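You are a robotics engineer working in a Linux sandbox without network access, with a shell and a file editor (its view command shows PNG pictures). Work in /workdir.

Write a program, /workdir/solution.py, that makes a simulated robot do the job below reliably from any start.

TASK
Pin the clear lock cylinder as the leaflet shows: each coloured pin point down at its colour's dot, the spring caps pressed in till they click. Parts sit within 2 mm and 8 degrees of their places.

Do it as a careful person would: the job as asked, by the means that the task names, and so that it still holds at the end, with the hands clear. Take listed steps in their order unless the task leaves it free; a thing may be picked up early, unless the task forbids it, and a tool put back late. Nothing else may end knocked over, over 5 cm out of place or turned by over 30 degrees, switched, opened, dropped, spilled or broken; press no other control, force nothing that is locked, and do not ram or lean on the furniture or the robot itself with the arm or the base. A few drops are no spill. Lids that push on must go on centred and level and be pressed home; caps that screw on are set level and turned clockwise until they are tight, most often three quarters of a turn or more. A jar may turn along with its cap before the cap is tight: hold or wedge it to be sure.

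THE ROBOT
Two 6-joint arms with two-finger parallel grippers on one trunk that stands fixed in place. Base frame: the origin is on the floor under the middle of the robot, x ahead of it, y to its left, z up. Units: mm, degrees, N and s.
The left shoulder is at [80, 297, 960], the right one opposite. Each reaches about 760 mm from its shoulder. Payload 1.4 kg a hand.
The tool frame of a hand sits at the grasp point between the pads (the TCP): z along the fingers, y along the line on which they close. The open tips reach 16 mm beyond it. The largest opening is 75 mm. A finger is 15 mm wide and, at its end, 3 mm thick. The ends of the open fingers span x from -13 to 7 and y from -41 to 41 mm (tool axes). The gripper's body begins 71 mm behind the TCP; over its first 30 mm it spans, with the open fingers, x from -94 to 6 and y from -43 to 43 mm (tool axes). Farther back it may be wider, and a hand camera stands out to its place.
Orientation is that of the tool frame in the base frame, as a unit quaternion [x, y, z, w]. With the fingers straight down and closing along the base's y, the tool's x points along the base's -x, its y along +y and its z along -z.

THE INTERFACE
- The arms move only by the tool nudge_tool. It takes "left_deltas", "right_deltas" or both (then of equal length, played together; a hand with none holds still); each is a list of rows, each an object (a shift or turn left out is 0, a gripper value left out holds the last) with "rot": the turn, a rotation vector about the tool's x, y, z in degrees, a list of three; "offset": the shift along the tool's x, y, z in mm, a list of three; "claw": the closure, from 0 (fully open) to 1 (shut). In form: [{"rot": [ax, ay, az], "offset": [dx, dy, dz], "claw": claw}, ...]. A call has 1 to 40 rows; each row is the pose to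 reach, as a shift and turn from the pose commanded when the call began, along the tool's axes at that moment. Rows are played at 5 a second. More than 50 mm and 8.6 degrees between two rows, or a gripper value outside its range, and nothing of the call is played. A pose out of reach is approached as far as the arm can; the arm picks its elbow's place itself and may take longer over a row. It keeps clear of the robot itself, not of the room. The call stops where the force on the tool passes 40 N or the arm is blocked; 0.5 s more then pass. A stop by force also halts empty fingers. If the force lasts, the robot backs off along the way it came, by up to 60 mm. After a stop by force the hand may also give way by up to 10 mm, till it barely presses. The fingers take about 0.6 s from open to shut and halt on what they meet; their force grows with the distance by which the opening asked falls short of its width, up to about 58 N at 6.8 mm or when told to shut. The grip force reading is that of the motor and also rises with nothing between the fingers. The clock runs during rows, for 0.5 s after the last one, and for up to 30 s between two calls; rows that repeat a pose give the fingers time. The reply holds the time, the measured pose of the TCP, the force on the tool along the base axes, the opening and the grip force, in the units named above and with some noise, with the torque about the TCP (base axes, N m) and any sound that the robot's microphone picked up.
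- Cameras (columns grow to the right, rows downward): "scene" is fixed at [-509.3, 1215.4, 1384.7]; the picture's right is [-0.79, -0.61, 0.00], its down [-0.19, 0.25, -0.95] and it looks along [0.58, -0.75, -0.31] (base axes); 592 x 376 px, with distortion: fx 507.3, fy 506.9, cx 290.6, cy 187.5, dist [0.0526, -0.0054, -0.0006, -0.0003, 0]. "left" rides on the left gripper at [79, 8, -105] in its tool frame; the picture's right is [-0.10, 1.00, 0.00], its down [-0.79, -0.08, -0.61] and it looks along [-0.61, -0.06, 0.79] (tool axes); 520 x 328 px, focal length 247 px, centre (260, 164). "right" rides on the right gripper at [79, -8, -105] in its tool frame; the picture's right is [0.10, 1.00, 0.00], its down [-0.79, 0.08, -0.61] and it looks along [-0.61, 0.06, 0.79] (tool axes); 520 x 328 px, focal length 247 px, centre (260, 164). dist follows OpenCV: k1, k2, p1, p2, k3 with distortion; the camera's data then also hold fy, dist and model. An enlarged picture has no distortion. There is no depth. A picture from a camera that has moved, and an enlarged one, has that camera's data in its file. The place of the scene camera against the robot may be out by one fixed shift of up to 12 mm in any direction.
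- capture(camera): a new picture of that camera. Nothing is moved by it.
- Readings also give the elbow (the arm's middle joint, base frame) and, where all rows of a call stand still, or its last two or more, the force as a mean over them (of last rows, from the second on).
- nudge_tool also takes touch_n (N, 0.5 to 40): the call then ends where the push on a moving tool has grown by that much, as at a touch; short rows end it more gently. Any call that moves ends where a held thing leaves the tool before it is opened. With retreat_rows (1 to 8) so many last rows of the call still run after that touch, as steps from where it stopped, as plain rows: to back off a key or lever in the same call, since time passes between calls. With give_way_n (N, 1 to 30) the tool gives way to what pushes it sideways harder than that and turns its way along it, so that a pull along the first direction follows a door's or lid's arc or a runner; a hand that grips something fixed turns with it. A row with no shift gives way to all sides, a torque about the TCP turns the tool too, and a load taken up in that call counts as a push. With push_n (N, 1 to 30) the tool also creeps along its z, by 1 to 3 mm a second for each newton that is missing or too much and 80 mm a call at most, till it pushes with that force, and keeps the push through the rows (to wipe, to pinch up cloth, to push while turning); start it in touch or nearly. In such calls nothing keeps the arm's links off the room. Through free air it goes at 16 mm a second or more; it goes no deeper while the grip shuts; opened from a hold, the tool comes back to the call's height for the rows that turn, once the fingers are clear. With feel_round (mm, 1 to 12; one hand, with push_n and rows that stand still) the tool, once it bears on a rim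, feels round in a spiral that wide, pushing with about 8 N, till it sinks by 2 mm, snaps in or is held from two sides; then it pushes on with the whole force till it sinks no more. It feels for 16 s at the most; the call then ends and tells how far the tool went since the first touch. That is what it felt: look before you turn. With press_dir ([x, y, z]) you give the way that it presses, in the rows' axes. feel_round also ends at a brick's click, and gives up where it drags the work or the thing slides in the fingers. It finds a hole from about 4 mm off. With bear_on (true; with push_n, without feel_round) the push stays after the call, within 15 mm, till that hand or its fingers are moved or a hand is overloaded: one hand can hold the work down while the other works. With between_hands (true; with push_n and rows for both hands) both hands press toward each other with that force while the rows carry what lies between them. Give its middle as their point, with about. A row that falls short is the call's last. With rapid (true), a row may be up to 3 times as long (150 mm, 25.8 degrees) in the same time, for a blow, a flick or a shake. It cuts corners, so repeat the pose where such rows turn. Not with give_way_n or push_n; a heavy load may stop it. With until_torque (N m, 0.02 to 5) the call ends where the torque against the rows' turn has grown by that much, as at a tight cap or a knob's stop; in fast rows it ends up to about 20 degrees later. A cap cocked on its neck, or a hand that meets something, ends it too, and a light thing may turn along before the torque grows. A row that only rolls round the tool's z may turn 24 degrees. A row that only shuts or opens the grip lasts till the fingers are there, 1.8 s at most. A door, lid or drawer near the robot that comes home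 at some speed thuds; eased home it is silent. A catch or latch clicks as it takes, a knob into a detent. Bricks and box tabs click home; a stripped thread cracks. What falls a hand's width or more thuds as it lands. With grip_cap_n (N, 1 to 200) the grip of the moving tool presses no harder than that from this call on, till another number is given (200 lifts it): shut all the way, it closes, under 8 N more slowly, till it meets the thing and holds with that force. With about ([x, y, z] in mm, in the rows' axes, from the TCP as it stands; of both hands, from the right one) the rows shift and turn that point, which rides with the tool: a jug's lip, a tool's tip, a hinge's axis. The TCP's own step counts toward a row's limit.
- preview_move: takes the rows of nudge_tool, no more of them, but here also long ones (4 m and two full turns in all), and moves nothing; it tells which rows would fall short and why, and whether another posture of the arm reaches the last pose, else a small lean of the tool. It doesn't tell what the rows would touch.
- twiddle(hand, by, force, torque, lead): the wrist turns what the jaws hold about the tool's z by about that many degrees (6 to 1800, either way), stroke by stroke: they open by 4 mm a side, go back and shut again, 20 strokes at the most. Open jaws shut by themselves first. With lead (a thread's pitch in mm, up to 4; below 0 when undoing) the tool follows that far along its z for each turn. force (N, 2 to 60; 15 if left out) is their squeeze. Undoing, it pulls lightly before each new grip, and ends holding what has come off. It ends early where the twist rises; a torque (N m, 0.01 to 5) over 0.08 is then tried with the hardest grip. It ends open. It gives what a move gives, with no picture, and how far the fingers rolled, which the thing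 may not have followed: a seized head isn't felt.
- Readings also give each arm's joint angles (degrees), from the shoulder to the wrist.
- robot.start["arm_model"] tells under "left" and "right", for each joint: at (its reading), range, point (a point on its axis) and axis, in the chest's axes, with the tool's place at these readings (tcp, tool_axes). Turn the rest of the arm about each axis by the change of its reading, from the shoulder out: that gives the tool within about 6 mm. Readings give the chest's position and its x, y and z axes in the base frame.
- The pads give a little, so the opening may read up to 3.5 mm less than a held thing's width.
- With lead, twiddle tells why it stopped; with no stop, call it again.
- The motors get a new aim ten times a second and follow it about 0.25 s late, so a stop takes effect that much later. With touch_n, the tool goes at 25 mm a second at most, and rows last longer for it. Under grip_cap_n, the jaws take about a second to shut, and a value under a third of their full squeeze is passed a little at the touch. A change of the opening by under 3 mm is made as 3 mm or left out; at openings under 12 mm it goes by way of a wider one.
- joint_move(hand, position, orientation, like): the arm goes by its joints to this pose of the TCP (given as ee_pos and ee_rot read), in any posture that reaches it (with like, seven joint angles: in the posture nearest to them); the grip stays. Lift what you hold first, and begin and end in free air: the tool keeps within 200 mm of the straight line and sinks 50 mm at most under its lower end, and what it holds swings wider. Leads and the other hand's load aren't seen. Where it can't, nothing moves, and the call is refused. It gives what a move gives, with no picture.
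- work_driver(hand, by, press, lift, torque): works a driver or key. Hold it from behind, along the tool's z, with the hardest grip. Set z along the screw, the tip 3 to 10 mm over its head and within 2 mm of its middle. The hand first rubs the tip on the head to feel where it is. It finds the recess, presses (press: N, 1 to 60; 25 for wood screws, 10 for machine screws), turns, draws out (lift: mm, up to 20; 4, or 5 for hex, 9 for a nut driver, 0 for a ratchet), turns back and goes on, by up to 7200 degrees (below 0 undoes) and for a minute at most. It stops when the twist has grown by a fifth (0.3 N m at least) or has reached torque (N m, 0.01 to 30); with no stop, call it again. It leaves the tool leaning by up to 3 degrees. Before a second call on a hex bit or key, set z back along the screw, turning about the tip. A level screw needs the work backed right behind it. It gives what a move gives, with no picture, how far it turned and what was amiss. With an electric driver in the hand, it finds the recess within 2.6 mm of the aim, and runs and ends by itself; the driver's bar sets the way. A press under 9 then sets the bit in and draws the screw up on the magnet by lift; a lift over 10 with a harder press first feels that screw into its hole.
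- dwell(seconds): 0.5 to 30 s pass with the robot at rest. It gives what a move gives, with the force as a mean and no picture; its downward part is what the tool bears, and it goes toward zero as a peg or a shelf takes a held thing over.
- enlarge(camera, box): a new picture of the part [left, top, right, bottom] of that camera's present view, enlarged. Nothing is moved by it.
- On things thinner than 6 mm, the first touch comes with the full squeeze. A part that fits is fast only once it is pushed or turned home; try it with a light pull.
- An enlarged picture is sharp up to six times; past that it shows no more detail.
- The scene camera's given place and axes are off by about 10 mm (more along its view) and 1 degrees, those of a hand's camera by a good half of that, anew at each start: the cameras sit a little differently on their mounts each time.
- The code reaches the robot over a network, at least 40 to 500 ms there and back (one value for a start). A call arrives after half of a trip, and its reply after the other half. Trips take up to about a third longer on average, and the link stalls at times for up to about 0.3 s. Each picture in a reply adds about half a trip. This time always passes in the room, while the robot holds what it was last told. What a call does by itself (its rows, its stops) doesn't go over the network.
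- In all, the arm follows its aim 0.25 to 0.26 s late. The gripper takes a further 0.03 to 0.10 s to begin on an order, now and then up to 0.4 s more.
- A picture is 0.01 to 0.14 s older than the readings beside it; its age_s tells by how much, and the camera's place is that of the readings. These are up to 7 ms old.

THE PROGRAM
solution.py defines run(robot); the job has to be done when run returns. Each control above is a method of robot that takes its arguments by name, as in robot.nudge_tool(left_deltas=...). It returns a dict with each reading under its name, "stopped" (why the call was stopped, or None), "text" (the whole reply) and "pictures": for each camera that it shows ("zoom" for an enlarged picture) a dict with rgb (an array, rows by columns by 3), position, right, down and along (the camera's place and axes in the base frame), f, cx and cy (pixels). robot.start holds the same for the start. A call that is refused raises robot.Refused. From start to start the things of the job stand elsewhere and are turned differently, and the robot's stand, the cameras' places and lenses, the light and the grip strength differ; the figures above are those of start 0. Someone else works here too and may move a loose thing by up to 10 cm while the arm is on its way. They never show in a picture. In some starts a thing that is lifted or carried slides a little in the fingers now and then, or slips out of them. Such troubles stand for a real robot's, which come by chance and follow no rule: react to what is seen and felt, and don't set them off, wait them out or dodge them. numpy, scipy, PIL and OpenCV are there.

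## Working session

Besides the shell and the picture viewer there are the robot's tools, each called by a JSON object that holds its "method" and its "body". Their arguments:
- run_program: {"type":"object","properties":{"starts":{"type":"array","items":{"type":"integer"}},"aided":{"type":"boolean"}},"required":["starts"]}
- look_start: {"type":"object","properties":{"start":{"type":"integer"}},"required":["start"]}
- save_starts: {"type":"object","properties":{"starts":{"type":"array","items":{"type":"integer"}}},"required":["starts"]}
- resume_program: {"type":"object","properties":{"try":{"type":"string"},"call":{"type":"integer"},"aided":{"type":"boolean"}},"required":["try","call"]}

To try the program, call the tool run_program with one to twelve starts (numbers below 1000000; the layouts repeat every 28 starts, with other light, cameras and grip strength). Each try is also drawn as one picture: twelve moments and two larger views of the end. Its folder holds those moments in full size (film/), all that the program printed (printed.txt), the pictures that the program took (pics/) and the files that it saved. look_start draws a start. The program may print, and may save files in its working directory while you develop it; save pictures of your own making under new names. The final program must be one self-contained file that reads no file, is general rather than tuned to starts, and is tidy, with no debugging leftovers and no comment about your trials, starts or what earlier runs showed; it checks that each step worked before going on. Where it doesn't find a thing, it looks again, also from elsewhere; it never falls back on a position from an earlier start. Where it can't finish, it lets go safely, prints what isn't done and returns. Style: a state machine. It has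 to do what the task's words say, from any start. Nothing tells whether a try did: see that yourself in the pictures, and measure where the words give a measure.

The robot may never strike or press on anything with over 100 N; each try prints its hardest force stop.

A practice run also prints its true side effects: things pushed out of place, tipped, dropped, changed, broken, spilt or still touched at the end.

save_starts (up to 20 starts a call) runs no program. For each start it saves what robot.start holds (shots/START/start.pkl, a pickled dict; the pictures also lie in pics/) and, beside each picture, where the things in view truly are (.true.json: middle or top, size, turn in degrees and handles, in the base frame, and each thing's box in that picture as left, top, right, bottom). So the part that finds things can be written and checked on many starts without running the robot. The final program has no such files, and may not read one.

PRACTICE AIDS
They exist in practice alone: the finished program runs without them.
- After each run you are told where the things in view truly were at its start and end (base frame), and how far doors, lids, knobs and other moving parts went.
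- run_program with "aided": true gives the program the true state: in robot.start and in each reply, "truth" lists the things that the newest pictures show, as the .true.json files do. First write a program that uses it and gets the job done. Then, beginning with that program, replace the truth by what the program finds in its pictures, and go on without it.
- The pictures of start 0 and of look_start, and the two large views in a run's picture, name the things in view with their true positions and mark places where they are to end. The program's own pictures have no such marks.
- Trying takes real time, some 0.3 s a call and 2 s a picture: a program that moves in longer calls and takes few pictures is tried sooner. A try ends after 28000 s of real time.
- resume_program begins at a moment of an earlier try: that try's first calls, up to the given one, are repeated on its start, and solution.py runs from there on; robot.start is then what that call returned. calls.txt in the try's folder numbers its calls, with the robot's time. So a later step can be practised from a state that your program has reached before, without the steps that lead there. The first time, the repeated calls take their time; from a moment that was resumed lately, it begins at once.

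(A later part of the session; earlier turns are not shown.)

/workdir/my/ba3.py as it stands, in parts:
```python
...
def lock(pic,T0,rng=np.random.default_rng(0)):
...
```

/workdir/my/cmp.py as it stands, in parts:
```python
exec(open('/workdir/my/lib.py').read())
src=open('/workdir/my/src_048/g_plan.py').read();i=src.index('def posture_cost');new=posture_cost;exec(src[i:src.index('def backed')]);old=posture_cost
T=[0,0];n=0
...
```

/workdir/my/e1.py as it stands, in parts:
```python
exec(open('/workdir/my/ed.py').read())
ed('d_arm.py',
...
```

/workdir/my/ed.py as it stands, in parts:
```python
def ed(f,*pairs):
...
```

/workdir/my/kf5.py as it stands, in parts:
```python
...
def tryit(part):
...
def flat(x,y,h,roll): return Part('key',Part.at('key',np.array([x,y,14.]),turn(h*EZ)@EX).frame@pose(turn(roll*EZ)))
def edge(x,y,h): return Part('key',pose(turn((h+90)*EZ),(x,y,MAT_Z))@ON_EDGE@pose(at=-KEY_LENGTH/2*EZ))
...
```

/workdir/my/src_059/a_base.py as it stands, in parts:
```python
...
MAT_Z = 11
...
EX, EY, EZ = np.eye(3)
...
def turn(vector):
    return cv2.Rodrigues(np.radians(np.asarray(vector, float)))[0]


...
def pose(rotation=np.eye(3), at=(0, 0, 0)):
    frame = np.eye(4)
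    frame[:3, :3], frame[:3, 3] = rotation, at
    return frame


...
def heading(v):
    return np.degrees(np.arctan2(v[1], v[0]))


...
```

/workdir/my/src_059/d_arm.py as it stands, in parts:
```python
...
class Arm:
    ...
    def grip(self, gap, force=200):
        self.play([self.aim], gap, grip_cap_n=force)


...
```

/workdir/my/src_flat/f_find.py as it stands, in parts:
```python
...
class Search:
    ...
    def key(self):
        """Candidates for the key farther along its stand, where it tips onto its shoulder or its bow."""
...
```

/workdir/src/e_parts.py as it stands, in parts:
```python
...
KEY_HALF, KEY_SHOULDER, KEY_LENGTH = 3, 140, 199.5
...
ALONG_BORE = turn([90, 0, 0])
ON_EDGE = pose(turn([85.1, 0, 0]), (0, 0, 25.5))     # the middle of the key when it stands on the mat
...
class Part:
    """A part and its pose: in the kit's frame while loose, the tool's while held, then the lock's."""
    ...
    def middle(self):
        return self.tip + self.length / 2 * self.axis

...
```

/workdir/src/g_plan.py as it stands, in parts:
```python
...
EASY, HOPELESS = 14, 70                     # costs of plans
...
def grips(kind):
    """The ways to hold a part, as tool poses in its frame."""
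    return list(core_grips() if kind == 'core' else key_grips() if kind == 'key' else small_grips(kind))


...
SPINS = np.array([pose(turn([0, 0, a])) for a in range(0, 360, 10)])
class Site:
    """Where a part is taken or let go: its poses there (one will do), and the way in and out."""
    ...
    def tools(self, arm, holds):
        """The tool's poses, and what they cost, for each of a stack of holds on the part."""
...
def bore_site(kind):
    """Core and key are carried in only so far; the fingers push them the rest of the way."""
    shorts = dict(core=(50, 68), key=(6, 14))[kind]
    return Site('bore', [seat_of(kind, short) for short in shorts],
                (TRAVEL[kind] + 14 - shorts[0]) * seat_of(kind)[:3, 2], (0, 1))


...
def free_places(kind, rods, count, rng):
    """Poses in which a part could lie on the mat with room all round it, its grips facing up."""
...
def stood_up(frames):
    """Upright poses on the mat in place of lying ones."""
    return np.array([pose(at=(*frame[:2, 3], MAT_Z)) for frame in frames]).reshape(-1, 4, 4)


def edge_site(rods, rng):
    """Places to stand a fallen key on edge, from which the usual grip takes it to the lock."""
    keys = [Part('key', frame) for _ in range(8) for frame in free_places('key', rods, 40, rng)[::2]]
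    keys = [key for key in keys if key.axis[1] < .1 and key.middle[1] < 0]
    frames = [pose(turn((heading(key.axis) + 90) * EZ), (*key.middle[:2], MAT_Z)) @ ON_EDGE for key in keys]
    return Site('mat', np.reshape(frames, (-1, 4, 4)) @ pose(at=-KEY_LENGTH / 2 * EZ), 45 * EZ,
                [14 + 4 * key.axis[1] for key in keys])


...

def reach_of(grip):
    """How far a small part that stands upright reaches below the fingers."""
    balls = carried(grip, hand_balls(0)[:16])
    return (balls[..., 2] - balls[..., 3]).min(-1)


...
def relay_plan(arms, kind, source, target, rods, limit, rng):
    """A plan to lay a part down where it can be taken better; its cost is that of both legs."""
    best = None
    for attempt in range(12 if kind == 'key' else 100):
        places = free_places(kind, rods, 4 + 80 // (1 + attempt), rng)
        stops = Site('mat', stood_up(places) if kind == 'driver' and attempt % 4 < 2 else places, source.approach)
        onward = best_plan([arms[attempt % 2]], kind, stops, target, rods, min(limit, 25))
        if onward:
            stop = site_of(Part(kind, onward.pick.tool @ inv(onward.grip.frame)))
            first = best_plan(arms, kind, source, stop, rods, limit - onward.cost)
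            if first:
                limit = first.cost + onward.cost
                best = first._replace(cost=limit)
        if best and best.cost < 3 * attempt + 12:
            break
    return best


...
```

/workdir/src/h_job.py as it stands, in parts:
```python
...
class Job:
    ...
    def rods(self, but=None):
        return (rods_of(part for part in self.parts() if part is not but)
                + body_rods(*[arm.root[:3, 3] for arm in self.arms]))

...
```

```bash
cd /workdir; cat src/h_job.py
```

```text
# ---------------------------------------------------------------- the job

KIT = collections.Counter(core=1, key=1, driver=6, cap=6, **dict.fromkeys(PIN_LENGTH, 1))
BENCH_MIDDLE = np.array([-50, 100, 0])
LOOKOUTS = list(itertools.product(((22, 88, 76), (5, 100, 72), (30, 70, 70)), (0, -15, 15)))
MOST_SETBACKS = 12                                  # in a row, with no part fitted in between
MOST_TIME = 4000                                    # seconds, after which no new step is begun


class Job:
    """The state machine. Each state is a method that returns the next one."""

    def __init__(self, robot):
        self.robot = robot
        self.arms = [Arm(robot, 'left'), Arm(robot, 'right')]
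        self.arms[0].other, self.arms[1].other = self.arms[::-1]
        self.rng = np.random.default_rng(1)
        self.loose = []                             # parts whose places are known, not yet fitted
        self.seated = {}                            # core and key, once they are in
        self.stacks = [[] for _ in CHAMBERS]        # what each chamber holds
        self.clicked = set()                        # chambers whose caps are home
        self.dots = None                            # each chamber's colour
        self.last_seen = None                       # where a part went missing
        self.ghosts = []                            # parts that were not where they seemed to be
        self.pending = None                         # the state that a setback must not skip
        self.arm = self.part = self.plan = self.site = self.goal = self.gap = None
        self.layer = self.tries = self.setbacks = self.lookout = 0

    # ---- getting about

    def parts(self):
        return self.loose + [part.moved(Lock.frame) for part in sum(self.stacks, [*self.seated.values()])]

    def rods(self, but=None):
        return (rods_of(part for part in self.parts() if part is not but)
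                + body_rods(*[arm.root[:3, 3] for arm in self.arms]))

    def go(self, arm, q, gap=None):
        """Takes an arm to other joint readings by a free way, the other arm resting at home."""
        if joint_room(q) < -2:
            raise Trouble(f'the {arm.name} hand cannot reach')
        if q is not arm.home:
            self.park(arm.other)
        self.arm = arm
        if gap is not None and gap < arm.gap - 3:
            arm.grip(gap)
        rods = self.rods() + [(ball[:3], EZ, ball[3], ball[3] + 10) for ball in arm.other.balls()]
        balls = np.vstack([hand_balls(width) for width in {arm.gap, arm.gap if gap is None else gap}])
        if arm.held:
            balls = np.vstack([balls, carried(arm.held.frame, arm.held.balls())])

        def room(path):
            return clearance(np.array([np.vstack([carried(arm.tool(at), balls), link_balls(arm.root, at)])
                                       for at in path]), rods)

        if not arm.travel(*arm.route(q, room), gap=gap):
            raise Trouble(f'the {arm.name} arm was stopped on its way')

    def park(self, arm):
        if np.abs(arm.q - arm.home).max() > 5:
            self.go(arm, arm.home)

    def peer(self, point, sight, distance):
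        """Brings the camera that suits best to look at a point along a direction."""
        def fault(eyes):
            return 100 * norm(unit(point - eyes) - unit(sight))

        places = [(arm, viewpoint(arm, point, distance, fault, self.rods())) for arm in self.arms]
        arm, q = min(places, key=lambda place: fault(apply(place[0].tool(place[1]), place[0].lens[:3, 3]))
                     + 20 * (place[0] is not self.arm))
        self.go(arm, q)
        return arm

    def watch(self, arm, *sights):
        """Close-ups, each given as (point, span), with the hand's place corrected by them."""
        views = arm.at_rest(lambda: [arm.snap(), *itertools.starmap(arm.close_up, sights)])
        arm.locate(views, self.rods() + (arm.load().rods() if arm.held else []))
        return views[1:]

    # ---- finding the kit and the hands' true places

    def find_kit(self, arm):
        """Gives an arm a first idea of where it stands; each attempt looks from a new posture."""
        arm.unlearn()
        ahead = -25 * arm.side
        if arm.other.in_kit is not None:
            ahead = heading(apply(arm.other.shoulder @ inv(arm.other.root), (-90, 40, 0)) - arm.shoulder[:3, 3])
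        for _ in LOOKOUTS:
            posture, sweep = LOOKOUTS[self.lookout % len(LOOKOUTS)]
            self.lookout += 1
            arm.travel(np.array([ahead + sweep * arm.side, *posture, 0, 0]))
            view = arm.snap()
            view.camera = shifted(arm.shoulder @ forward(arm.q) @ arm.mount, -BENCH_HEIGHT * EZ)
            camera = find_kit(view)
            if camera is not None:
                arm.in_kit = shifted(arm.shoulder, camera[:3, 3] - view.eye - BENCH_HEIGHT * EZ)
                x, information, *_ = fit_camera([view], camera, np.diag([1, 1, 1, .2, .2, .2])**2)
                arm.learn(camera @ twist(x), information)
                return
        raise Trouble(f'the {arm.name} camera does not find the kit')

    def calibrate(self, arm):
        """Looks at the kit from ever more different postures, then at the fingers."""
        rng, lock, matched = np.random.default_rng(self.setbacks), Lock.frame, []
        for _ in range(20000):
            target = rng.uniform((-120, 100 * arm.side, MAT_Z), (0, 160 + 100 * arm.side, MAT_Z))
            axes = attitude(rng.uniform(-100, 100), rng.uniform(-25, 25), rng.normal() * 12)
            sight, lens = axes @ (-.45, 0, .89), axes @ arm.mount[:3, 3]
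            distance = (rng.uniform(180, 215) + lens[2] - MAT_Z) / sight[2]
            q = arm.solve(pose(axes, target + sight * distance - lens))
            near = np.abs(q - arm.q).max() < 25 + 20 * sum(matched)
            if near and joint_room(q) > 2 and q[2] < 135 and abs(q[4]) < 40:
                arm.travel(q)
                matched.append(arm.locate([arm.at_rest(arm.snap)]) > .6 - .02 * self.setbacks)
                if len(matched) > min(sum(matched) + 1, 12):
                    break
                if sum(matched) >= 7:
                    arm.learn_fingers()
                    if arm.knows_fingers:
                        return
        Lock.frame = lock
        raise Trouble(f'the {arm.name} hand cannot be calibrated')

    def wake(self):
        for arm in self.arms:
            arm.anchor()
        for arm in self.arms:
            arm.travel(arm.home, gap=0)
        for arm in self.arms:
            if not arm.knows_fingers:
                self.find_kit(arm)
                self.calibrate(arm)
                self.lookout = 0
                arm.travel(arm.home, gap=0)
        return self.survey

    # ---- finding the parts

    def overlook(self, count, middle, spread):
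        """Views down on the bench, most of them round a place."""
        spots = bench_spots(30)
        weights = 1 / (1 + (norm(spots[:, :2] - middle[:2]) / spread)**4)
        views = []
        for arm, q in vantages(self.arms, spots, weights, count, self.rng):
            self.go(arm, q, gap=0)
            views.append(arm.at_rest(arm.panorama))
            arm.locate(views[-1:], self.rods())
        return views

    def missing(self):
        return KIT - collections.Counter(part.kind for part in self.parts())

    def forget(self, part):
        """Has a part looked for anew, doubting what was taken for it."""
        self.loose.remove(part)
        self.ghosts.append(part)

    def survey(self):
        """Looks for the missing parts: where one was last seen, all over the bench, then at its end."""
        end = BENCH_MIDDLE + (-500 if 'core' in self.missing() else 280) * EY
        rounds, views = [(11, BENCH_MIDDLE, 400, .2), (4, end, 150, .2)], []
        if self.last_seen is not None and len(self.ghosts) < 2:
            rounds[:0] = [(3, self.last_seen, 80, .37), (3, self.last_seen, 160, .35)]
        self.last_seen = None
        for count, middle, spread, least in rounds:
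            if not self.missing():
                break
            views += self.overlook(count, middle, spread)
            if Leaflet.frame is None:
                Leaflet.frame = find_leaflet(views)
            candidates = [(score - .08 * sum(overlap(part, ghost) for ghost in self.ghosts), part)
                          for score, part in Search(views).candidates(self.missing(), middle, 1.7 * spread)]
            self.loose += [refit(part, views, 1)[0]
                           for part in select(candidates, self.missing(), self.parts(), least)]
        return self.rescue if self.dots else self.read_dots

    def read_dots(self):
        """Reads the dots from fairly wide views, as a close one of the dark plinth washes them out."""
        middle = Lock.to_kit([DOT_X, np.mean(CHAMBERS), DOT_Z])
        for sight, span in (((1, 0, -.8), 200), ((1, .6, -1.5), 260), ((1, -.6, -.5), 120)):
            order, margin = dot_colours(self.watch(self.peer(middle, sight, 230), (middle, span)))
            if margin > .25 - .015 * self.setbacks:
                self.dots = order
                return self.rescue
        raise Trouble('the dots cannot be read')

    # ---- taking a part

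    def kind_for(self, chamber):
        return (self.dots[chamber], 'driver', 'cap')[self.layer]

    def due(self):
        """The kinds and sites of which one is to be done next, by the leaflet's order."""
        for kind in ('core', 'key'):
            if kind not in self.seated:
                return [(kind, bore_site(kind))]
        self.layer = min(*map(len, self.stacks), 2)
        return [(self.kind_for(k), hole_site(k))
                for k, stack in enumerate(self.stacks) if len(stack) == self.layer]

    def rescue(self):
        """Plans to stand a cap in the rack that leans on the board's edge and could roll off the bench."""
        holes = [hole for hole in range(len(CHAMBERS), len(CHAMBERS + RACK))
                 if all(norm(part.middle - mouth_of(hole)) > 15 for part in self.loose)]
        for part in self.loose if self.setbacks < 4 and not self.seated else []:
            if part.kind == 'cap' and .2 < abs(part.axis[2]) < .98:
                source = site_of(part)
                plans = [best_plan(self.arms, 'cap', source, hole_site(hole), self.rods(part), EASY + 8)
                         for hole in holes]
                if any(plans):
                    self.part, self.plan = part, min(filter(None, plans), key=lambda plan: plan.cost)
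                    return self.approach
        return self.choose

    def choose(self):
        """Settles on a part and a plan for it: straight to its site, or by way of a better place."""
        due, options = self.due(), []
        self.pending, self.tries = None, 0
        if not due or self.setbacks >= MOST_SETBACKS:
            return self.finish
        for part in sorted(self.loose, key=lambda part: (part.axis[2] > .9) == (part.kind == 'cap')):
            sites = sorted((site for kind, site in due if kind == part.kind),
                           key=lambda site: abs(site.frames[0, 1, 3] - part.middle[1]))
            if sites and part.kind == 'key' and part.frame[1, 2] > -.99:
                sites.append(edge_site(self.rods(part), self.rng))
            source = site_of(part)
            for site in sites[:1] + sites[1:][-1:]:
                plan = best_plan(self.arms, part.kind, source, site, self.rods(part), HOPELESS)
                options.append((plan.cost if plan else HOPELESS, plan, part, source, site))
                if options[-1][0] < EASY:
                    self.part, self.plan = part, plan
                    return self.approach
        for cost, plan, part, source, site in sorted(options, key=lambda option: option[0]):
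            if cost > EASY + 8:
                plan = relay_plan(self.arms, part.kind, source, site, self.rods(part),
                                  cost - 2 if plan else 2 * cost, self.rng) or plan
            if plan:
                self.part, self.plan = part, plan
                return self.approach
        for part in {option[2] for option in options}:
            self.forget(part)
        if 'key' in self.seated:
            self.pending = self.inspect
        raise Trouble(f'no {due[0][0]} is found within reach')

    def approach(self):
        """Brings the open fingers over the part and makes sure of how it lies."""
        arm, part, pick = self.plan.arm, self.part, self.plan.pick
        try:
            self.go(arm, arm.solve(backed(pick.tool, site_of(part).approach[2])), pick.gap)
        except Trouble:
            arm.shunned.append(pick.tool)
            raise
        found = confirm(part, self.watch(arm, *sights_of(part)), self.rods(part))
        if found is None:
            self.forget(part)
            self.last_seen = part.middle
            raise Trouble(f'the {part.kind} is not where it was seen')
        change = found.frame @ inv(part.frame)
        if part.small:
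            change = pose(swing(part.axis, found.axis), found.middle) @ pose(at=-part.middle)
        much = norm(found.middle - part.middle) > 4 or norm(turn_of(change)) > 10
        part.frame, self.goal = found.frame, change @ pick.tool
        if much:
            raise Trouble(f'the {part.kind} lies otherwise than was thought')
        return self.grasp

    def grasp(self):
        arm, part, grip = self.arm, self.part, self.plan.grip
        around = opened(self.goal, (self.plan.pick.gap - grip.width) * part.small)
        above = backed(around, .8 * site_of(part).approach[2])
        if norm(arm.miss(above, 9 * EZ)[:2]) > 2.5:
            arm.glide(above, 6)
            arm.trim(above, 9 * EZ, (2, 2, 4), 3, 2)
        if not arm.glide(around, 6) or arm.miss(around, 9 * EZ)[2] < -5:
            raise Trouble(f'the fingers cannot get down to the {part.kind}')
        arm.trim(around, 9 * EZ, (1, 1, 1), 2)
        if around[2, 3] > self.goal[2, 3] + .7 or grip.deeper:
            arm.glide(shifted(self.goal, -grip.deeper * EZ))
        held = Part(part.kind, inv(arm.tool()) @ self.goal @ inv(grip.frame))
        arm.grip(0)
        if not max(grip.width - 7, 2) < arm.gap < grip.width + 2:
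            arm.grip(self.plan.pick.gap)
            raise Trouble(f'the fingers missed the {part.kind}')
        self.loose.remove(part)
        arm.held, self.site = squared(held), self.plan.site
        width = arm.gap
        arm.glide(shifted(self.goal, site_of(part).approach), 6)
        if part.small and arm.gap < width - 2:
            arm.glide(shifted(self.goal, 2 * EZ), 6)
            self.gap, self.last_seen = self.plan.pick.gap, part.middle
            self.let_go(above)
            raise Trouble(f'the {part.kind} slid in the fingers and was put back')
        return self.carry

    def gauge(self):
        """Finds how the held part sits in the fingers, and by how much that has changed."""
        arm, before = self.arm, self.arm.held
        if self.site.name == 'hole':
            self.watch(arm, (mouth_of(self.site.hole), 70))
        else:
            self.watch(arm)
        views = [arm.close_up(*sight) for sight in sights_of(arm.load())]
        found = fit_in_hand(before, arm.tool(), views)
        if found is None and self.site.name != 'mat':
            raise Trouble(f'the {before.kind} is not seen in the fingers')
        arm.held = found or before
        return angle(arm.held.axis, before.axis) + norm(arm.held.middle - before.middle)

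    def carry(self):
        """Takes the held part to where its way into the site begins."""
        arm, site = self.arm, self.site
        for _ in range(3):
            stand = site.release(arm, self.plan.grip._replace(frame=inv(arm.held.frame)), self.rods())
            self.goal, self.gap = stand.tool @ arm.held.frame, stand.gap
            self.go(arm, arm.solve(shifted(stand.tool, site.approach)))
            if self.gauge() < 8:
                break
        return dict(bore=self.slide_in, hole=self.drop_in, mat=self.lay_down)[site.name]

    # ---- letting it go where it belongs

    def let_go(self, clear):
        """Opens the fingers and takes the hand to a pose clear of the part."""
        self.arm.held = None
        self.arm.grip(self.gap)
        self.arm.glide(clear, 6)

    def fitted(self, check):
        """Notes that a part has gone in, and which state is to make sure of it."""
        self.pending, self.ghosts, self.setbacks = check, [], 0
        for arm in self.arms:
            arm.shunned, arm.sounds = [], ''

    def lay_down(self):
        arm = self.arm
        tool = self.goal @ inv(arm.held.frame)
        arm.glide(shifted(tool, 3 * EZ), 6)
        arm.trim(shifted(tool, 2 * EZ), arm.held.middle, (3, 3, 1.5), 1.5, 3)
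        arm.glide(shifted(tool, -.5 * EZ), 1)
        place = min(self.site.frames, key=lambda frame: np.abs(frame - self.goal).sum())
        self.loose.insert(0, Part(arm.held.kind, place))
        self.let_go(backed(arm.tool(), self.site.approach[2]))
        return self.choose

    def slide_in(self):
        """Feels the core into the housing, or the key into the core, and slides it along."""
        arm, kind = self.arm, self.arm.held.kind
        way, last = TRAVEL[kind], (inv(seat_of(kind)) @ self.goal)[2, 3]
        inward = Lock.frame[:3, 1]

        def short():
            return apply(inv(seat_of(kind)), arm.load().tip)[2]

        def tool(back):
            return seat_of(kind, back) @ inv(arm.held.frame)

        def feel(rest, push, sideways):
            toward = unit(arm.miss(tool(short()), nose)[:3])
            arm.lean(rest, nose, sweeping(push * inward, sideways * toward))

        for _ in range(5):
            nose = apply(arm.held.frame, NOSE[kind])
            if short() > way + 20:
                arm.glide(tool(way + 12), 5)
            arm.trim(tool(way + 4), nose, (.7, 1.5, .8), .8, 4)
            arm.glide(tool(way - 2), 3)
            rest = arm.aim
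            for sideways in (1.2, 1.6, 2, 2.4):
                if short() > way - 4:
                    feel(rest, 1.2, sideways)
            stalls, step = 3 * (short() > way - 3), 8
            for _ in range(60):
                before = short()
                if stalls >= 3 or before <= last + 4:
                    break
                arm.glide(tool(max(before - step, last)), 5, push=arm.give(arm.q, nose, 1.5 * inward))
                if short() > before - 3:
                    feel(arm.aim, 1 + stalls, 2)
                stalls, step = (stalls + 1, 8) if short() > before - 3 else (0, min(step + 6, 20))
            if short() < max(last + 8, 35):
                break
            arm.glide(tool(way + 12), 5)
            self.gauge()
        else:
            raise Trouble(f'the {kind} does not go in')
        arm.glide(arm.tool(), 5)
        self.seated[kind] = arm.load().moved(inv(Lock.frame))
        self.fitted(self.check_seat)
        self.let_go(arm.tool() @ pose(at=-55 * EZ))
        return self.push_home

    def push_home(self):
        """Pushes with the shut fingers on the end of the core, or of the key once that is in."""
        kind, part = list(self.seated.items())[-1]
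        inward, short = Lock.frame[:3, 1], max(SEATED[kind][1] - part.tip[1], 0)
        arm, tool, pad = best_touch([self.arm, self.arm.other], apply(seat_of(kind), BUTT[kind]),
                                    -(short + 18) * inward, rods_of(self.loose))
        self.go(arm, arm.solve(shifted(tool, -(short + 18) * inward)), gap=0)
        arm.glide(shifted(tool, -2 * inward), 4, push=arm.give(arm.q, pad, inward))
        arm.lean(arm.aim, pad, (1 + .2 * min(self.tries, 3)) * np.r_[0:6, 5, 5, 3, 0][:, None] * inward)
        arm.glide(shifted(arm.tool(), -15 * inward), 5)
        self.seated = {kind: Part(kind, pose(ALONG_BORE, SEATED[kind])) for kind in self.seated}
        self.tries += 1
        return self.check_seat

    def check_seat(self):
        """Looks how far core and key are in."""
        def fit(guess, shift):
            return guess.fit(views, np.diag([.3, .5, 2 * shift, .1, .1, 3])**2)

        kind, last = list(self.seated.items())[-1]
        front = Lock.to_kit([LOCK_X, LOCK_FRONT - 20 + last.tip[1] - SEATED[kind][1], BORE_Z])
        views = self.watch(self.peer(front, (1, .8, -1), 190), (front, 100))
        for part in self.seated.values():
            short = SEATED[part.kind][1] - part.tip[1]
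            guesses = [Part(part.kind, seat_of(part.kind, short + more)) for more in (0, *range(-8, 72, 8))]
            found, share = best_fit(guesses[0], fit, guesses[1:], .6)
            if share > .35:
                part.frame = inv(Lock.frame) @ found.frame
        if share <= .35:
            self.last_seen, self.pending = Lock.to_kit(self.seated.pop(kind).middle), None
            raise Trouble(f'the {kind} is not seen in the lock')
        if all(abs(part.tip[1] - SEATED[part.kind][1]) < .9 + .3 * self.tries for part in self.seated.values()):
            return self.choose
        if self.tries > 3:
            self.pending = self.push_home
            raise Trouble(f'the {kind} does not go home')
        return self.push_home

    def drop_in(self):
        """Feels a pin or cap into the mouth of its hole, and lets it go there."""
        arm, hole = self.arm, self.site.hole
        out = unit((mouth_of(hole) - arm.root[:3, 3]) * (1, 1, 0))

        def height():
            return (arm.load().tip - mouth_of(hole))[2]

        def astray():
            return norm((arm.load().tip - mouth_of(hole))[:2]) > 7

        def tool(above):
            return pose(self.goal[:3, :3], mouth_of(hole) + above * EZ + offset * out) @ inv(arm.held.frame)

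        for offset in (-1, -2.5, .5, -1, -4, 2):
            arm.glide(tool(4), 4)
            arm.trim(tool(3), arm.held.tip, (.8, .8, 2), 1.5, 3)
            arm.glide(tool(-3), 2)
            for k in range(2):
                if height() > -5 and not astray():
                    share = np.linspace(0, 1, 13)[:, None]
                    round_about = (5 * np.cos(2 * np.pi * share) * out
                                   + 2.5 * np.sin(2 * np.pi * share) * np.cross(EZ, out))
                    arm.lean(arm.solve(tool(-1)), arm.held.tip, (k + .3 + share) / 3.3 * round_about - 3.5 * EZ)
            if height() < -3.6 and not astray():
                arm.glide(tool(-sink_of(inv(arm.held.frame))), 3)
                if height() < -4:
                    break
            arm.glide(shifted(arm.tool(), (3 - min(height(), 0)) * EZ), 4)
            arm.glide(tool(10), 4)
            if self.gauge() > 8:
                self.setbacks += 1
                return self.carry if self.setbacks < MOST_SETBACKS else self.recover
        else:
            raise Trouble(f'the {arm.held.kind} does not go into its hole')
        if hole >= len(CHAMBERS):
            self.loose.append(Part('cap', pose(at=mouth_of(hole) - CAP_SHANK * EZ)))
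            self.let_go(backed(arm.tool(), 25))
            return self.rescue
        self.stacks[hole].append(in_chamber(arm.held.kind, hole))
        self.fitted(self.inspect)
        self.let_go(backed(arm.tool(), 25))
        if self.unpressed():
            return self.press
        return self.inspect if len(set(map(len, self.stacks))) == 1 else self.choose

    def unpressed(self):
        return [k for k, stack in enumerate(self.stacks) if len(stack) == 3 and k not in self.clicked]

    def press(self):
        """Presses a cap with the shut fingertips, ever harder, till it clicks."""
        chamber = self.unpressed()[0]
        cap = self.stacks[chamber][-1]
        top = Lock.to_kit(cap.tip + (cap.length + 1) * EZ)
        arm, tool, pad = best_touch([self.arm, self.arm.other], top, -EZ, rods_of(self.loose))
        self.go(arm, arm.solve(shifted(tool, 15 * EZ)), gap=0)
        self.watch(arm, (top, 60))
        arm.glide(shifted(tool, 4 * EZ), 4)
        arm.trim(shifted(tool, 3 * EZ), pad, (1, 1, 2), 2)
        arm.glide(shifted(tool, -EZ), 2)
        for force in range(8, 33, 4):
            centring = np.clip(.7 * arm.miss(tool, pad)[:3] * (1, 1, 0), -3, 3)
            growing = np.arange(force - 3 if force > 8 else 1, force + 1)[:, None]
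            pressed = arm.lean(arm.solve(tool), pad, centring - growing * EZ)
            if not pressed or 'snap' in arm.sounds or norm(arm.miss(tool, pad)[:3] * (1, 1, .8)) > 6:
                break
        arm.lean(arm.q, pad, -np.linspace(force * pressed, 0, 6)[:, None] * EZ)
        arm.glide(shifted(tool, 20 * EZ))
        self.tries += 1
        if 'snap' not in arm.sounds:
            raise Trouble('a cap did not click')
        self.clicked.add(chamber)
        self.fitted(self.inspect)
        return self.inspect if len(set(map(len, self.stacks))) == 1 else self.choose

    def inspect(self):
        """Looks through the housing's side which chambers hold their part of the layer in work."""
        parts = [in_chamber(self.kind_for(k), k) for k in range(len(CHAMBERS))]
        middle, seen = Lock.to_kit(LOCK_MIDDLE + (95, 105, 125)[self.layer] * EZ), set(self.clicked)
        for sight in ((1, 0, -.6), (1, .4, -.5), (1, -.4, -.7)):
            views = self.watch(self.peer(middle, sight, 220), (middle + 27 * EY, 70), (middle - 27 * EY, 70))
            seen |= {k for k, part in enumerate(parts) if seen_in_lock(part, views)}
            if seen >= {k for k, stack in enumerate(self.stacks) if len(stack) > self.layer}:
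                break
        for k, stack in enumerate(self.stacks):
            stack[self.layer:] = [parts[k]] * (k in seen)
        return self.press if self.unpressed() and self.tries < 3 else self.survey

    # ---- when something goes wrong, and the end

    def recover(self):
        """Gets the hand clear, and what it holds laid down, and goes on from what is known."""
        arm, tired = self.arm, self.setbacks >= MOST_SETBACKS
        if arm is None:
            return self.finish if tired else self.wake
        arm.shunned.append(arm.tool())
        if arm.held:
            if self.setbacks > MOST_SETBACKS + 3:
                return self.abandon
            if arm.held.kind != 'key' or self.site.name == 'mat' or self.setbacks > 4:
                self.site = refuge(arm.held.kind, self.rods(), self.rng)
            return self.carry
        if arm.lost:
            part, arm.lost = arm.lost, None
            self.last_seen = part.middle
            if self.seated and self.site.name == 'hole' and norm(part.tip - mouth_of(self.site.hole)) < 30:
                self.pending = self.inspect
            if self.site.name == 'bore' and norm(part.tip - seat_of(part.kind)[:3, 3]) < TRAVEL[part.kind] - 10:
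                self.seated[part.kind], self.pending = part.moved(inv(Lock.frame)), self.check_seat
        arm.travel(*arm.risen(arm.q, 40))
        return self.finish if tired else self.pending or self.survey

    def abandon(self):
        """Lowers a part that cannot be carried on till it meets something, and leaves it there."""
        arm, tool, rods = self.arm, self.arm.tool(), self.rods()
        self.gap = min(arm.gap + 10, FULL_GAP)
        balls = np.vstack([hand_balls(self.gap), carried(arm.held.frame, arm.held.balls())])
        while clearance(carried(tool, balls), rods) > 1 and joint_room(arm.solve(shifted(tool, -EZ))) > 0:
            tool = shifted(tool, -EZ)
        arm.glide(tool, 4)
        self.let_go(backed(tool, 30))
        return self.finish

    def finish(self):
        for arm in self.arms:
            if self.arm is None:
                arm.travel(arm.home)
            else:
                self.park(arm)

    def report(self):
        left = [f'the {kind} is not in' for kind in ('core', 'key') if kind not in self.seated]
        for k, stack in enumerate(self.stacks):
            if k not in self.clicked:
                lacks = ('its key pin', 'its driver pin', 'its spring cap', 'the click of its cap')[len(stack)]
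                left.append(f'chamber {k + 1} lacks {lacks}')
        print('Not done: ' + '; '.join(left) if left else 'The cylinder is pinned.')

    def run(self, state):
        while state:
            if self.arms[0].reply['time'] > MOST_TIME:
                self.setbacks = max(self.setbacks, MOST_SETBACKS)
            try:
                state = state()
            except (Trouble, self.robot.Refused) as trouble:
                print('Setback:', trouble)
                self.setbacks += 1
                state = self.recover if self.setbacks < MOST_SETBACKS + 8 else None
        self.report()
```

```bash
cd /workdir; cat src/e_parts.py; cat my/kf5.py; cat ex/key2.py; cat my/b.sh; cat my/final.py
```

```text
# ---------------------------------------------------------------- the loose parts
# A part's frame lies at the end that goes in first; z runs to its other end. For core and key,
# y is the side that must be up.

PROFILES = {colour: [(0, 2.5), (4, 6), (length - .8, 6), (length, 5.2)]
            for colour, length in PIN_LENGTH.items()}
PROFILES.update(driver=[(0, 4.5), (1.5, 6), (18.5, 6), (20, 4.5)],
                cap=[(0, 5.1), (20, 5.1), (20.9, 6), (26, 6), (26, 8), (36, 8), (37, 7)],
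                core=[(0, 22), (2.5, 24.7), (128, 24.7), (128, 28), (146, 28)])
CAP_SHANK = 26
COIL_R, COIL_PITCH, COILS, WIRE_R = 4.7, 3.23, 6, .55
STOWED = dict(key=(KEY_X, -82, 44.8), core=(CRADLE_X, -131, 40.2))
SEATED = dict(key=(LOCK_X, 98.4, 58.8), core=(LOCK_X, 104.2, 58.8))
TRAVEL = dict(core=128, key=140)            # from the first touch to the seat
NOSE = dict(core=(0, 0, 0), key=(0, -10, 0))
BUTT = dict(core=(0, 17, 146), key=(0, -4.7, 199.5))
SHEAR_Z, CAP_HOME_Z = 83, 104.1
KEYWAY = (3.6, -18.3, 8.3)                  # half width, floor and roof
KEY_HALF, KEY_SHOULDER, KEY_LENGTH = 3, 140, 199.5
BOW, BOW_R = np.array([0, -4.7, 172.5]), 27
KEY_LINES = [((-17.4, 6), (-17.4, 140)), ((6.8, 122), (6.8, 140)), ((12.3, 140), (12.3, 151)),
             ((-21.7, 140), (12.3, 140)), ((-17.4, 6), (-13, 0)), ((-13, 0), (-7.4, 0)),
             ((-7.4, 0), (-1.4, 6))]
ALONG_BORE = turn([90, 0, 0])
ON_EDGE = pose(turn([85.1, 0, 0]), (0, 0, 25.5))     # the middle of the key when it stands on the mat


def round_edges(profile, eye):
    """The rims and flanks of a turned part that an eye sees."""
    edges = Edges()
    corners = np.array([(profile[0][0], 0), *profile, (profile[-1][0], 0)], float)
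    normals = unit(np.diff(corners, axis=0))[:, ::-1] * (-1, 1)
    facing = np.arctan2(eye[1], eye[0])

    def outward(a):
        return np.stack([np.cos(facing + a), np.sin(facing + a), 0 * a], -1)

    for k, (z, radius) in enumerate(corners[1:-1]):
        out = outward(np.linspace(0, 2 * np.pi, int(14 + 1.5 * radius), endpoint=False))
        edges.add(z * EZ + radius * out, np.cross(EZ, out),
                  [up * EZ + side * out for up, side in normals[k:k + 2]])
    for (z, radius), (end, next_radius) in zip(profile, profile[1:]):
        if radius == next_radius and norm(eye[:2]) > radius:
            for out in outward(np.arccos(radius / norm(eye[:2])) * np.array([-1, 1])):
                edges.line(z * EZ + radius * out, end * EZ + radius * out,
                           int(min(end - z, 20 + (end - z) / 2) / 1.5), [eye])
    return unhidden(edges.facing(eye), profile, eye)


def unhidden(rows, profile, eye):
    """Those edges that a turned body doesn't hide from the eye."""
    heights, radii = np.transpose(profile)
    ahead = rows[:, :1] + unit(eye - rows[:, :1]) * radii.max() * np.linspace(.1, 5, 30)[:, None]
    return rows[~(norm(ahead[..., :2]) < np.interp(ahead[..., 2], heights, radii, 0, 0) - .15).any(1)]


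def cap_edges(eye):
    """The brass plug, and the near side of its spring, which is wound left-handed."""
    edges, plug = Edges(), PROFILES['cap'][1:]
    turns = np.linspace(0, COILS, 14 * COILS)[:, None]
    out = np.cos(2 * np.pi * turns) * EX - np.sin(2 * np.pi * turns) * EY
    wire = COIL_R * out + (WIRE_R + COIL_PITCH * turns) * EZ
    along = COIL_PITCH * EZ - 2 * np.pi * COIL_R * np.cross(EZ, out)
    near = out @ unit(eye * (1, 1, 0)) > -.3
    for side in (-WIRE_R, WIRE_R):
        edges.add((wire + side * unit(np.cross(along, eye - wire)))[near], along[near], [eye])
    return np.vstack([round_edges(plug, eye), unhidden(edges.facing(eye), plug, eye)])


def core_edges(eye):
    edges, (half, floor, roof) = Edges(), KEYWAY
    slot = [(-half, floor, 146), (half, floor, 146), (half, roof, 146), (-half, roof, 146)]
    for a, b, count in zip(slot, slot[1:] + slot, (5, 20, 5, 20)):
        edges.line(a, b, count, [EZ])
    for side in (-1, 1):
        edges.line((1.5 * side, 28, 132), (1.5 * side, 28, 144), 12, [EY])
    return np.vstack([round_edges(PROFILES['core'], eye), edges.facing(eye)])


def key_edges(eye):
    """The key's outline, but for its cuts, which differ from lock to lock."""
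    edges, side = Edges(), np.sign(eye[0]) * EX
    for a, b in KEY_LINES:
        count = 4 + int(norm(np.subtract(a, b)) / 4)
        edges.line(KEY_HALF * side + (0, *a), KEY_HALF * side + (0, *b), count, [side])
    edges.circle(KEY_HALF * side + BOW + 13 * EZ, 7, side, 20)
    a = np.radians(np.arange(-135, 136, 6))[:, None]
    out = np.cos(a) * EZ + np.sin(a) * EY
    for face in (side, -side):
        edges.add(KEY_HALF * face + BOW + BOW_R * out, np.cross(EX, out), [face, out])
    for (a, b), out in zip(KEY_LINES[1:3] + KEY_LINES[5:], (EY, EY, -EZ, EY - EZ)):
        edges.line((0, *a) - KEY_HALF * side, (0, *b) - KEY_HALF * side, 6, [out])
    return edges.facing(eye)


class Part:
    """A part and its pose: in the kit's frame while loose, the tool's while held, then the lock's."""

    def __init__(self, kind, frame):
        self.kind, self.frame = kind, frame
        self.small = kind not in ('core', 'key')
        self.length = KEY_LENGTH if kind == 'key' else PROFILES[kind][-1][0]

    @classmethod
    def at(cls, kind, middle, axis):
        part = cls(kind, pose(turn([0, 0, heading(axis) + 90]) @ turn([angle(axis, EZ), 0, 0]), middle))
        part.frame = shifted(part.frame, -part.length / 2 * part.axis)
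        return part

    @property
    def axis(self):
        return self.frame[:3, 2]

    @property
    def tip(self):
        return self.frame[:3, 3]

    @property
    def middle(self):
        return self.tip + self.length / 2 * self.axis

    def moved(self, frame):
        return Part(self.kind, frame @ self.frame)

    def reversed(self):
        return Part.at(self.kind, self.middle, -self.axis)

    def edges(self, eye):
        special = dict(core=core_edges, key=key_edges, cap=cap_edges).get(self.kind)
        return special(eye) if special else round_edges(PROFILES[self.kind], eye)

    def rods(self):
        if self.kind == 'key':
            return ([(apply(self.frame, BOW), self.frame[:3, 0], KEY_HALF, BOW_R)]
                    + [(apply(self.frame, (0, y, 75)), self.axis, 75, 4) for y in (-13, -5, 3)])
        profile = PROFILES[self.kind]
        return [(self.tip + (z + end) / 2 * self.axis, self.axis, (end - z) / 2, max(radius, other))
                for (z, radius), (end, other) in zip(profile, profile[1:]) if end > z]

    def balls(self):
        """Balls that roughly fill the part, in its own frame."""
        if self.kind == 'key':
            return np.array([(0, y, z, KEY_HALF) for y in (-14, 4) for z in range(4, 200, 12)]
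                            + [(*BOW + side * (BOW_R - KEY_HALF) * EY, KEY_HALF) for side in (-1, 1)])
        profile = np.array(PROFILES[self.kind])
        return np.array([(0, 0, z, np.interp(z, *profile.T))
                         for z in np.linspace(profile[1, 1], self.length - profile[-2, 1], 5)])

    def fit(self, views, spread, about=None, hidden=screened):
        """The part moved to match the views, and the share of its edges that were found.

        spread is the covariance of its shift and turn in its own axes, about a point of it.
        """
        pivot = pose(at=self.length / 2 * EZ if about is None else about)
        if self.small:
            spread = block_diag(spread[:5, :5], 25**2)

        def stepped(x):
            return self.frame @ pivot @ twist([*x[:5], 0] if self.small else x) @ inv(pivot)

        def spun(spin):
            def tried(x):
                return stepped(x) @ pose(turn(self.small * (spin + x[5]) * EZ))

            def outline(eye, x, view):
                rows = self.edges(eye)
                return rows[~hidden(apply(tried(x), rows[:, 0]), view.eye)]

            x, _, share = fit_edges(views, outline, lambda x, view: inv(view.camera) @ tried(x), spread, slack=.9)
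            return Part(self.kind, stepped(x)), share

        return max(map(spun, range(0, 360, 72 if self.kind == 'cap' else 360)), key=lambda fit: fit[1])


def rods_of(parts):
    return [rod for part in parts for rod in part.rods()]


def in_chamber(kind, k):
    """A pin or cap as it sits in a chamber once the key is in."""
    z = SHEAR_Z - PIN_LENGTH.get(kind, 0) if kind != 'cap' else CAP_HOME_Z
    return Part(kind, pose(at=(LOCK_X, CHAMBERS[k], z)))


def squared(held):
    """A part, given in the tool's frame, as the shutting pads centre it and turn it square."""
    if not held.small:
        return held
    pinched = held.tip + np.clip((9 * EZ - held.tip) @ held.axis, 0, held.length) * held.axis
    axis = unit(held.axis * (1, 0, 1))
    if abs(held.axis[1]) > .9:
        pinched, axis = held.middle, np.sign(held.axis[1]) * EY
    return Part(held.kind, pose(swing(held.axis, axis), pinched * (1, 0, 1)) @ shifted(held.frame, -pinched))
exec(open('/workdir/my/lib.py').read())
j=jl('051_start2025',448,'choose')
for a in j.arms: a.shunned=[]
def desc(g):
    h=inv(g.frame);n=h[:3,0];return 'slant %.0f tilt %.0f c%.0f'%(np.degrees(np.arctan2(h[1,1],-h[1,2])),np.degrees(np.arctan2(n[2],-n[0])),g.cost)
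def pd(k): return '%s h%d up%.1f n%.1f'%(k.middle.round(),heading(k.axis),k.frame[2,1],k.frame[2,0])
others=[p for p in j.loose if p.kind!='key']
def tryit(part):
    s=pd(part)
    for leg in range(5):
        j.loose=others+[part];j.setbacks=0;t=time.time()
        try: j.choose()
        except Trouble as e: s+='\n     NONE %.0fs'%(time.time()-t);break
        p=j.plan;st=p.site.stand(p.arm,p.grip,j.rods(part));part=Part('key',st.tool@inv(p.grip.frame))
        s+='\n     %.0f (%.0f,%.0f) %s %s %s %.0fs -> %s'%(p.cost,p.pick.cost,st.cost,p.arm.name,desc(p.grip),p.arm.solve(p.pick.tool).round()[3:],time.time()-t,p.site.name if p.site.name=='bore' else pd(part)+str(p.arm.solve(st.tool).round()[3:]))
        if p.site.name=='bore': break
    print(s,flush=True)
def flat(x,y,h,roll): return Part('key',Part.at('key',np.array([x,y,14.]),turn(h*EZ)@EX).frame@pose(turn(roll*EZ)))
def edge(x,y,h): return Part('key',pose(turn((h+90)*EZ),(x,y,MAT_Z))@ON_EDGE@pose(at=-KEY_LENGTH/2*EZ))
if __name__=='__main__':
  f=np.array([[-0.0108, -0.9657, 0.2595, 83.6857], [-0.0018, -0.2595, -0.9658, -78.8869], [0.9999, -0.0109, 0.0011, 13.7932], [0.0, 0.0, 0.0, 1.0]])
  print(len(edge_site(j.rods(),j.rng).frames))
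  tryit(Part('key',f));tryit(Part('key',pose(ALONG_BORE,STOWED['key'])))
  for h in (-98,-30,180,90): tryit(edge(0,-180,h))
  for roll in (-90,90):
    for p in ((0,-190,-90),(0,-190,-110),(45,-180,-80),(115,-180,-90),(0,-180,0),(0,-180,180),(0,-190,90)):
        tryit(flat(*p,roll))
_ch=Job.choose
def choose(self): return self.finish if 'key' in self.seated or self.setbacks>3 else _ch(self)
choose.__name__='choose';Job.choose=choose
_k=Search.vetted_keys
def _key(self,*a):
    r=_k(self,*a);D('KEYS',' '.join('%.2f %s'%(s,_pd(p)) for s,p in sorted(r,key=lambda e:-e[0])[:3]));return r
Search.vetted_keys=_key
_g=Job.gauge
def gauge(self):
    r=_g(self);D('BOW in hand',apply(self.arm.held.frame,BOW).round(1));return r
Job.gauge=gauge
@dev
def run(robot):
    j,s=resume('051_start2025',302);j.setbacks=0;j.run(s)
#!/bin/bash
# b.sh ex/file.py ... : builds a development solution.py
cd /workdir
( for f in src/[a-h]_*.py src/dev.py "$@"; do cat $f; echo; echo; done ) > solution.py && python3 -m py_compile solution.py
import glob
files=sorted(glob.glob('/workdir/src/[a-h]_*.py'))+['/workdir/src/z_run.py']
open('/workdir/solution.py','w').write('\n\n\n'.join(open(f).read().strip('\n') for f in files)+'\n')
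```

```bash
cd /workdir; cat my/ed.py; cat > /tmp/e.py <<'EOF'
exec(open('/workdir/my/ed.py').read())
ed('g_plan.py',('def edge_site(rods, rng):','def reach_of(grip):'),'''def edge_site(arms, rods, rng):
    """Places to stand a fallen key on edge; each costs what the usual grip takes from there to the lock."""
    keys = [Part('key', frame) for _ in range(8) for frame in free_places('key', rods, 40, rng)[::2]]
    frames = np.reshape([pose(turn((heading(key.axis) + 90) * EZ), (*key.middle[:2], MAT_Z)) for key in keys],
                        (-1, 4, 4)) @ ON_EDGE @ pose(at=-KEY_LENGTH / 2 * EZ)
    site, holds = Site('mat', frames, 45 * EZ), np.array([grip.frame for grip in grips('key') if grip.cost < 3])
    costs = np.min([site.tools(arm, holds)[1] + bore_site('key').tools(arm, holds)[1].min(1, keepdims=True)
                    for arm in arms], (0, 1))
    return Site('mat', frames[costs < EASY], site.approach, 6 + costs[costs < EASY])


def refuge(arms, kind, rods, rng):
    """Where a held part can be put down on the mat: lying, a pin also on end, the key also on edge."""
    frames = free_places(kind, rods, 200 if kind == 'core' else 30, rng)
    if kind == 'key':
        frames = np.vstack([frames, edge_site(arms, rods, rng).frames])
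    elif kind != 'core':
        frames = np.vstack([frame @ SPINS[::3] for frame in (*frames, *stood_up(frames))])
    return Site('mat', frames, 40 * EZ)


def reach_of(grip):''',
"rods, min(limit, 25))","rods, min(limit, 45 if kind == 'key' else 25))")
ed('h_job.py',"part.frame[1, 2] > -.99:\n                sites.append(edge_site(self.rods(part), self.rng))","np.abs(part.frame[:3, :3] - ALONG_BORE).max() > .4:\n                sites.append(edge_site(self.arms, self.rods(part), self.rng))",
"refuge(arm.held.kind,","refuge(self.arms, arm.held.kind,")
EOF
python3 /tmp/e.py; grep -n "def reach_of" -A2 src/g_plan.py; sed -i 's/edge_site(j.rods(),j.rng)/edge_site(j.arms,j.rods(),j.rng)/' my/kf5.py; export OMP_NUM_THREADS=1 OPENBLAS_NUM_THREADS=1; time timeout 560 python3 my/kf5.py
```

```text
def ed(f,*pairs):
    f='/workdir/src/'+f if '/' not in f else f
    s=open(f).read()
    for a,b in zip(pairs[::2],pairs[1::2]):
        if isinstance(a,tuple):
            i=s.index(a[0]);j=len(s) if a[1] is None else s.index(a[1],i);s=s[:i]+b+s[j:]
        else:
            assert s.count(a)==1,(f,s.count(a),a)
            s=s.replace(a,b)
    open(f,'w').write(s)
176:def reach_of(grip):def reach_of(grip):
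177-    """How far a small part that stands upright reaches below the fingers."""
178-    balls = carried(grip, hand_balls(0)[:16])Traceback (most recent call last):
  File "/workdir/my/kf5.py", line 1, in <module>
    exec(open('/workdir/my/lib.py').read())
    ~~~~^^^^^^^^^^^^^^^^^^^^^^^^^^^^^^^^^^^
  File "<string>", line 5, in <module>
  File "/workdir/src/g_plan.py", line 176
    def reach_of(grip):def reach_of(grip):
                       ^^^
SyntaxError: invalid syntax

real	0m0.829s
user	0m0.538s
sys	0m0.061s
```

```bash
cd /workdir; sed -i 's/def reach_of(grip):def reach_of(grip):/def reach_of(grip):/' src/g_plan.py; export OMP_NUM_THREADS=1 OPENBLAS_NUM_THREADS=1; time timeout 560 python3 my/kf5.py; nproc
```

```text
97
[ 110. -175.   14.] h-74 up-0.0 n1.0
     36 (16,10) right slant 28 tilt -40 c10 [ -9.  32. -32.] 9s -> [  15. -114.   36.] h-134 up1.0 n-0.0[66. 41. 29.]
     7 (1,4) right slant 30 tilt 20 c2 [-9. -7. 65.] 1s -> bore
[  82. -182.   45.] h-90 up1.0 n0.0
     7 (1,4) right slant 30 tilt 25 c2 [14. 29. 10.] 0s -> bore
[   0. -180.   36.] h-98 up1.0 n0.0
     6 (1,4) right slant 30 tilt 25 c2 [-4. 19. 17.] 0s -> bore
[   0. -180.   36.] h-30 up1.0 n0.0
     10 (3,4) right slant 30 tilt 40 c3 [ 53.  46. -52.] 1s -> bore
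[   0. -180.   36.] h180 up1.0 n0.0
     14 (2,3) right slant 28 tilt -10 c8 [-6.  6. 99.] 1s -> bore
[   0. -180.   36.] h90 up1.0 n0.0
     28 (3,15) right slant 152 tilt 170 c10 [64. 34.  7.] 11s -> [  11. -214.   36.] h-139 up1.0 n0.0[  73.  -20. -106.]
     7 (1,4) right slant 30 tilt 25 c2 [-17.  -7.  58.] 1s -> bore
[   0. -190.   14.] h-90 up0.0 n-1.0
     NONE 14s
[   0. -190.   14.] h-110 up0.0 n-1.0
     51 (36,4) right slant 28 tilt 65 c10 [70. 16. 40.] 5s -> bore
[  45. -180.   14.] h-80 up0.0 n-1.0
     NONE 13s
[ 115. -180.   14.] h-90 up0.0 n-1.0
     NONE 13s
[   0. -180.   14.] h0 up0.0 n-1.0
     NONE 13s
[   0. -180.   14.] h180 up0.0 n-1.0
     NONE 12s
[   0. -190.   14.] h90 up0.0 n-1.0
     NONE 13s
[   0. -190.   14.] h-90 up0.0 n1.0
     27 (5,12) right slant 28 tilt -40 c10 [-38.  21. -19.] 9s -> [ 43. -77.  36.] h-151 up1.0 n-0.0[33. 45. 59.]
     8 (2,4) right slant 30 tilt 15 c2 [  2. -14.  88.] 1s -> bore
[   0. -190.   14.] h-110 up0.0 n1.0
     24 (4,10) right slant 28 tilt -40 c10 [-47.   0.  -0.] 9s -> [  18. -115.   36.] h-136 up1.0 n-0.0[62. 42. 32.]
     7 (1,4) right slant 30 tilt 20 c2 [-8. -8. 67.] 1s -> bore
[  45. -180.   14.] h-80 up0.0 n1.0
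     26 (5,10) right slant 28 tilt -40 c10 [-23.  29. -27.] 10s -> [  -0. -228.   36.] h-139 up1.0 n-0.0[71. 37. 17.]
     7 (1,4) right slant 30 tilt 25 c2 [-18.  -5.  55.] 1s -> bore
[ 115. -180.   14.] h-90 up0.0 n1.0
     38 (2,2) right slant -28 tilt -70 c10 [ 43. -12.  33.] 12s -> [ -19. -189.   14.] h-98 up0.0 n1.0[ 18. -14.  42.]
     24 (4,10) right slant 28 tilt -40 c10 [-46.  13. -11.] 9s -> [  -3. -130.   36.] h-136 up1.0 n-0.0[59. 41. 30.]
     7 (1,4) right slant 30 tilt 20 c2 [-11.  -8.  66.] 1s -> bore
[   0. -180.   14.] h0 up0.0 n1.0
     37 (1,1) right slant -28 tilt -80 c10 [ 53.   7. -46.] 12s -> [  25. -165.   14.] h-99 up0.0 n1.0[38. -7. 45.]
     24 (4,10) right slant 28 tilt -40 c10 [-41.   8.  -7.] 9s -> [  16. -123.   36.] h-133 up1.0 n-0.0[68. 41. 27.]
     7 (1,4) right slant 30 tilt 20 c2 [-9. -6. 63.] 1s -> bore
[   0. -180.   14.] h180 up0.0 n1.0
     36 (1,0) right slant 28 tilt -90 c10 [34. -0. 74.] 13s -> [   7. -176.   14.] h-103 up0.0 n1.0[48. -0. -5.]
     24 (4,10) right slant 28 tilt -40 c10 [-45.   6.  -5.] 9s -> [  41. -194.   36.] h-144 up1.0 n-0.0[66. 41. 29.]
     7 (1,4) right slant 30 tilt 20 c2 [-9. -7. 65.] 1s -> bore
[   0. -190.   14.] h90 up0.0 n1.0
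     42 (2,3) right slant -90 tilt -80 c13 [ 42.   9. -64.] 13s -> [ -18. -180.   14.] h-92 up0.0 n1.0[ 40. -10.  97.]
     25 (4,10) right slant 28 tilt -40 c10 [-42.  18. -16.] 8s -> [  12. -120.   36.] h-135 up1.0 n-0.0[65. 41. 29.]
     7 (1,4) right slant 30 tilt 20 c2 [-9. -7. 65.] 1s -> bore
1
real	3m50.868s
user	3m32.770s
sys	0m9.069s
```

```bash
cd /workdir; cat > /tmp/e.py <<'EOF'
exec(open('/workdir/my/ed.py').read())
ed('g_plan.py',"return Site('mat', frames[costs < EASY], site.approach, 6 + costs[costs < EASY])","return Site('mat', frames, site.approach, 6 + np.minimum(costs, 20))",
"45 if kind == 'key' else 25","55 if kind == 'key' else 25")
EOF
python3 /tmp/e.py; cat > my/kf5b.py <<'EOF'
__name__='x'
exec(open('/workdir/my/kf5.py').read())
for roll in (-90,):
    for p in ((0,-190,-90),(0,-190,-110),(45,-180,-80),(115,-180,-90),(0,-180,0),(0,-180,180),(0,-190,90)):
        tryit(flat(*p,roll))
EOF
export OMP_NUM_THREADS=1 OPENBLAS_NUM_THREADS=1; time timeout 560 python3 my/kf5b.py
```

```text
[   0. -190.   14.] h-90 up0.0 n-1.0
     60 (0,0) right slant -28 tilt 90 c10 [ 47.  -0. -19.] 6s -> [   5. -186.   14.] h-112 up0.0 n-1.0[44. -0.  3.]
     50 (36,4) right slant 28 tilt 65 c10 [69. 17. 43.] 5s -> bore
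[   0. -190.   14.] h-110 up0.0 n-1.0
     51 (36,4) right slant 28 tilt 65 c10 [70. 16. 40.] 7s -> bore
[  45. -180.   14.] h-80 up0.0 n-1.0
     61 (0,0) right slant -28 tilt 95 c10 [ 51.   2. -29.] 6s -> [  -4. -185.   14.] h-116 up0.0 n-1.0[33. -1.  7.]
     50 (35,4) right slant 28 tilt 65 c10 [62. 18. 47.] 6s -> bore
[ 115. -180.   14.] h-90 up0.0 n-1.0
     63 (2,2) right slant 28 tilt 110 c10 [ 40. -12.  33.] 6s -> [ -23. -205.   14.] h-109 up-0.0 n-1.0[ 18. -17.  53.]
     49 (35,4) right slant 28 tilt 65 c10 [66. 15. 38.] 6s -> bore
[   0. -180.   14.] h0 up0.0 n-1.0
     62 (1,1) right slant 28 tilt 100 c10 [ 52.   7. -47.] 6s -> [ -31. -201.   14.] h-103 up-0.0 n-1.0[26. -8. 45.]
     50 (36,4) right slant 28 tilt 65 c10 [69. 14. 33.] 6s -> bore
[   0. -180.   14.] h180 up0.0 n-1.0
     29 (6,13) right slant -152 tilt 140 c10 [-23.  40. -44.] 15s -> [ -59. -185.   36.] h-165 up1.0 n0.0[ 26. -44. -44.]
     9 (3,4) right slant 30 tilt 15 c2 [ -7. -18.  97.] 1s -> bore
[   0. -190.   14.] h90 up0.0 n-1.0
     40 (4,26) right slant 152 tilt 140 c10 [-38.   4.  -3.] 17s -> [ -20. -221.   36.] h-25 up1.0 n0.0[-35.  30. 105.]
     11 (4,4) right slant 30 tilt 40 c3 [ 63.  45. -64.] 1s -> bore
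real	1m30.398s
user	1m19.935s
sys	0m5.585s
```

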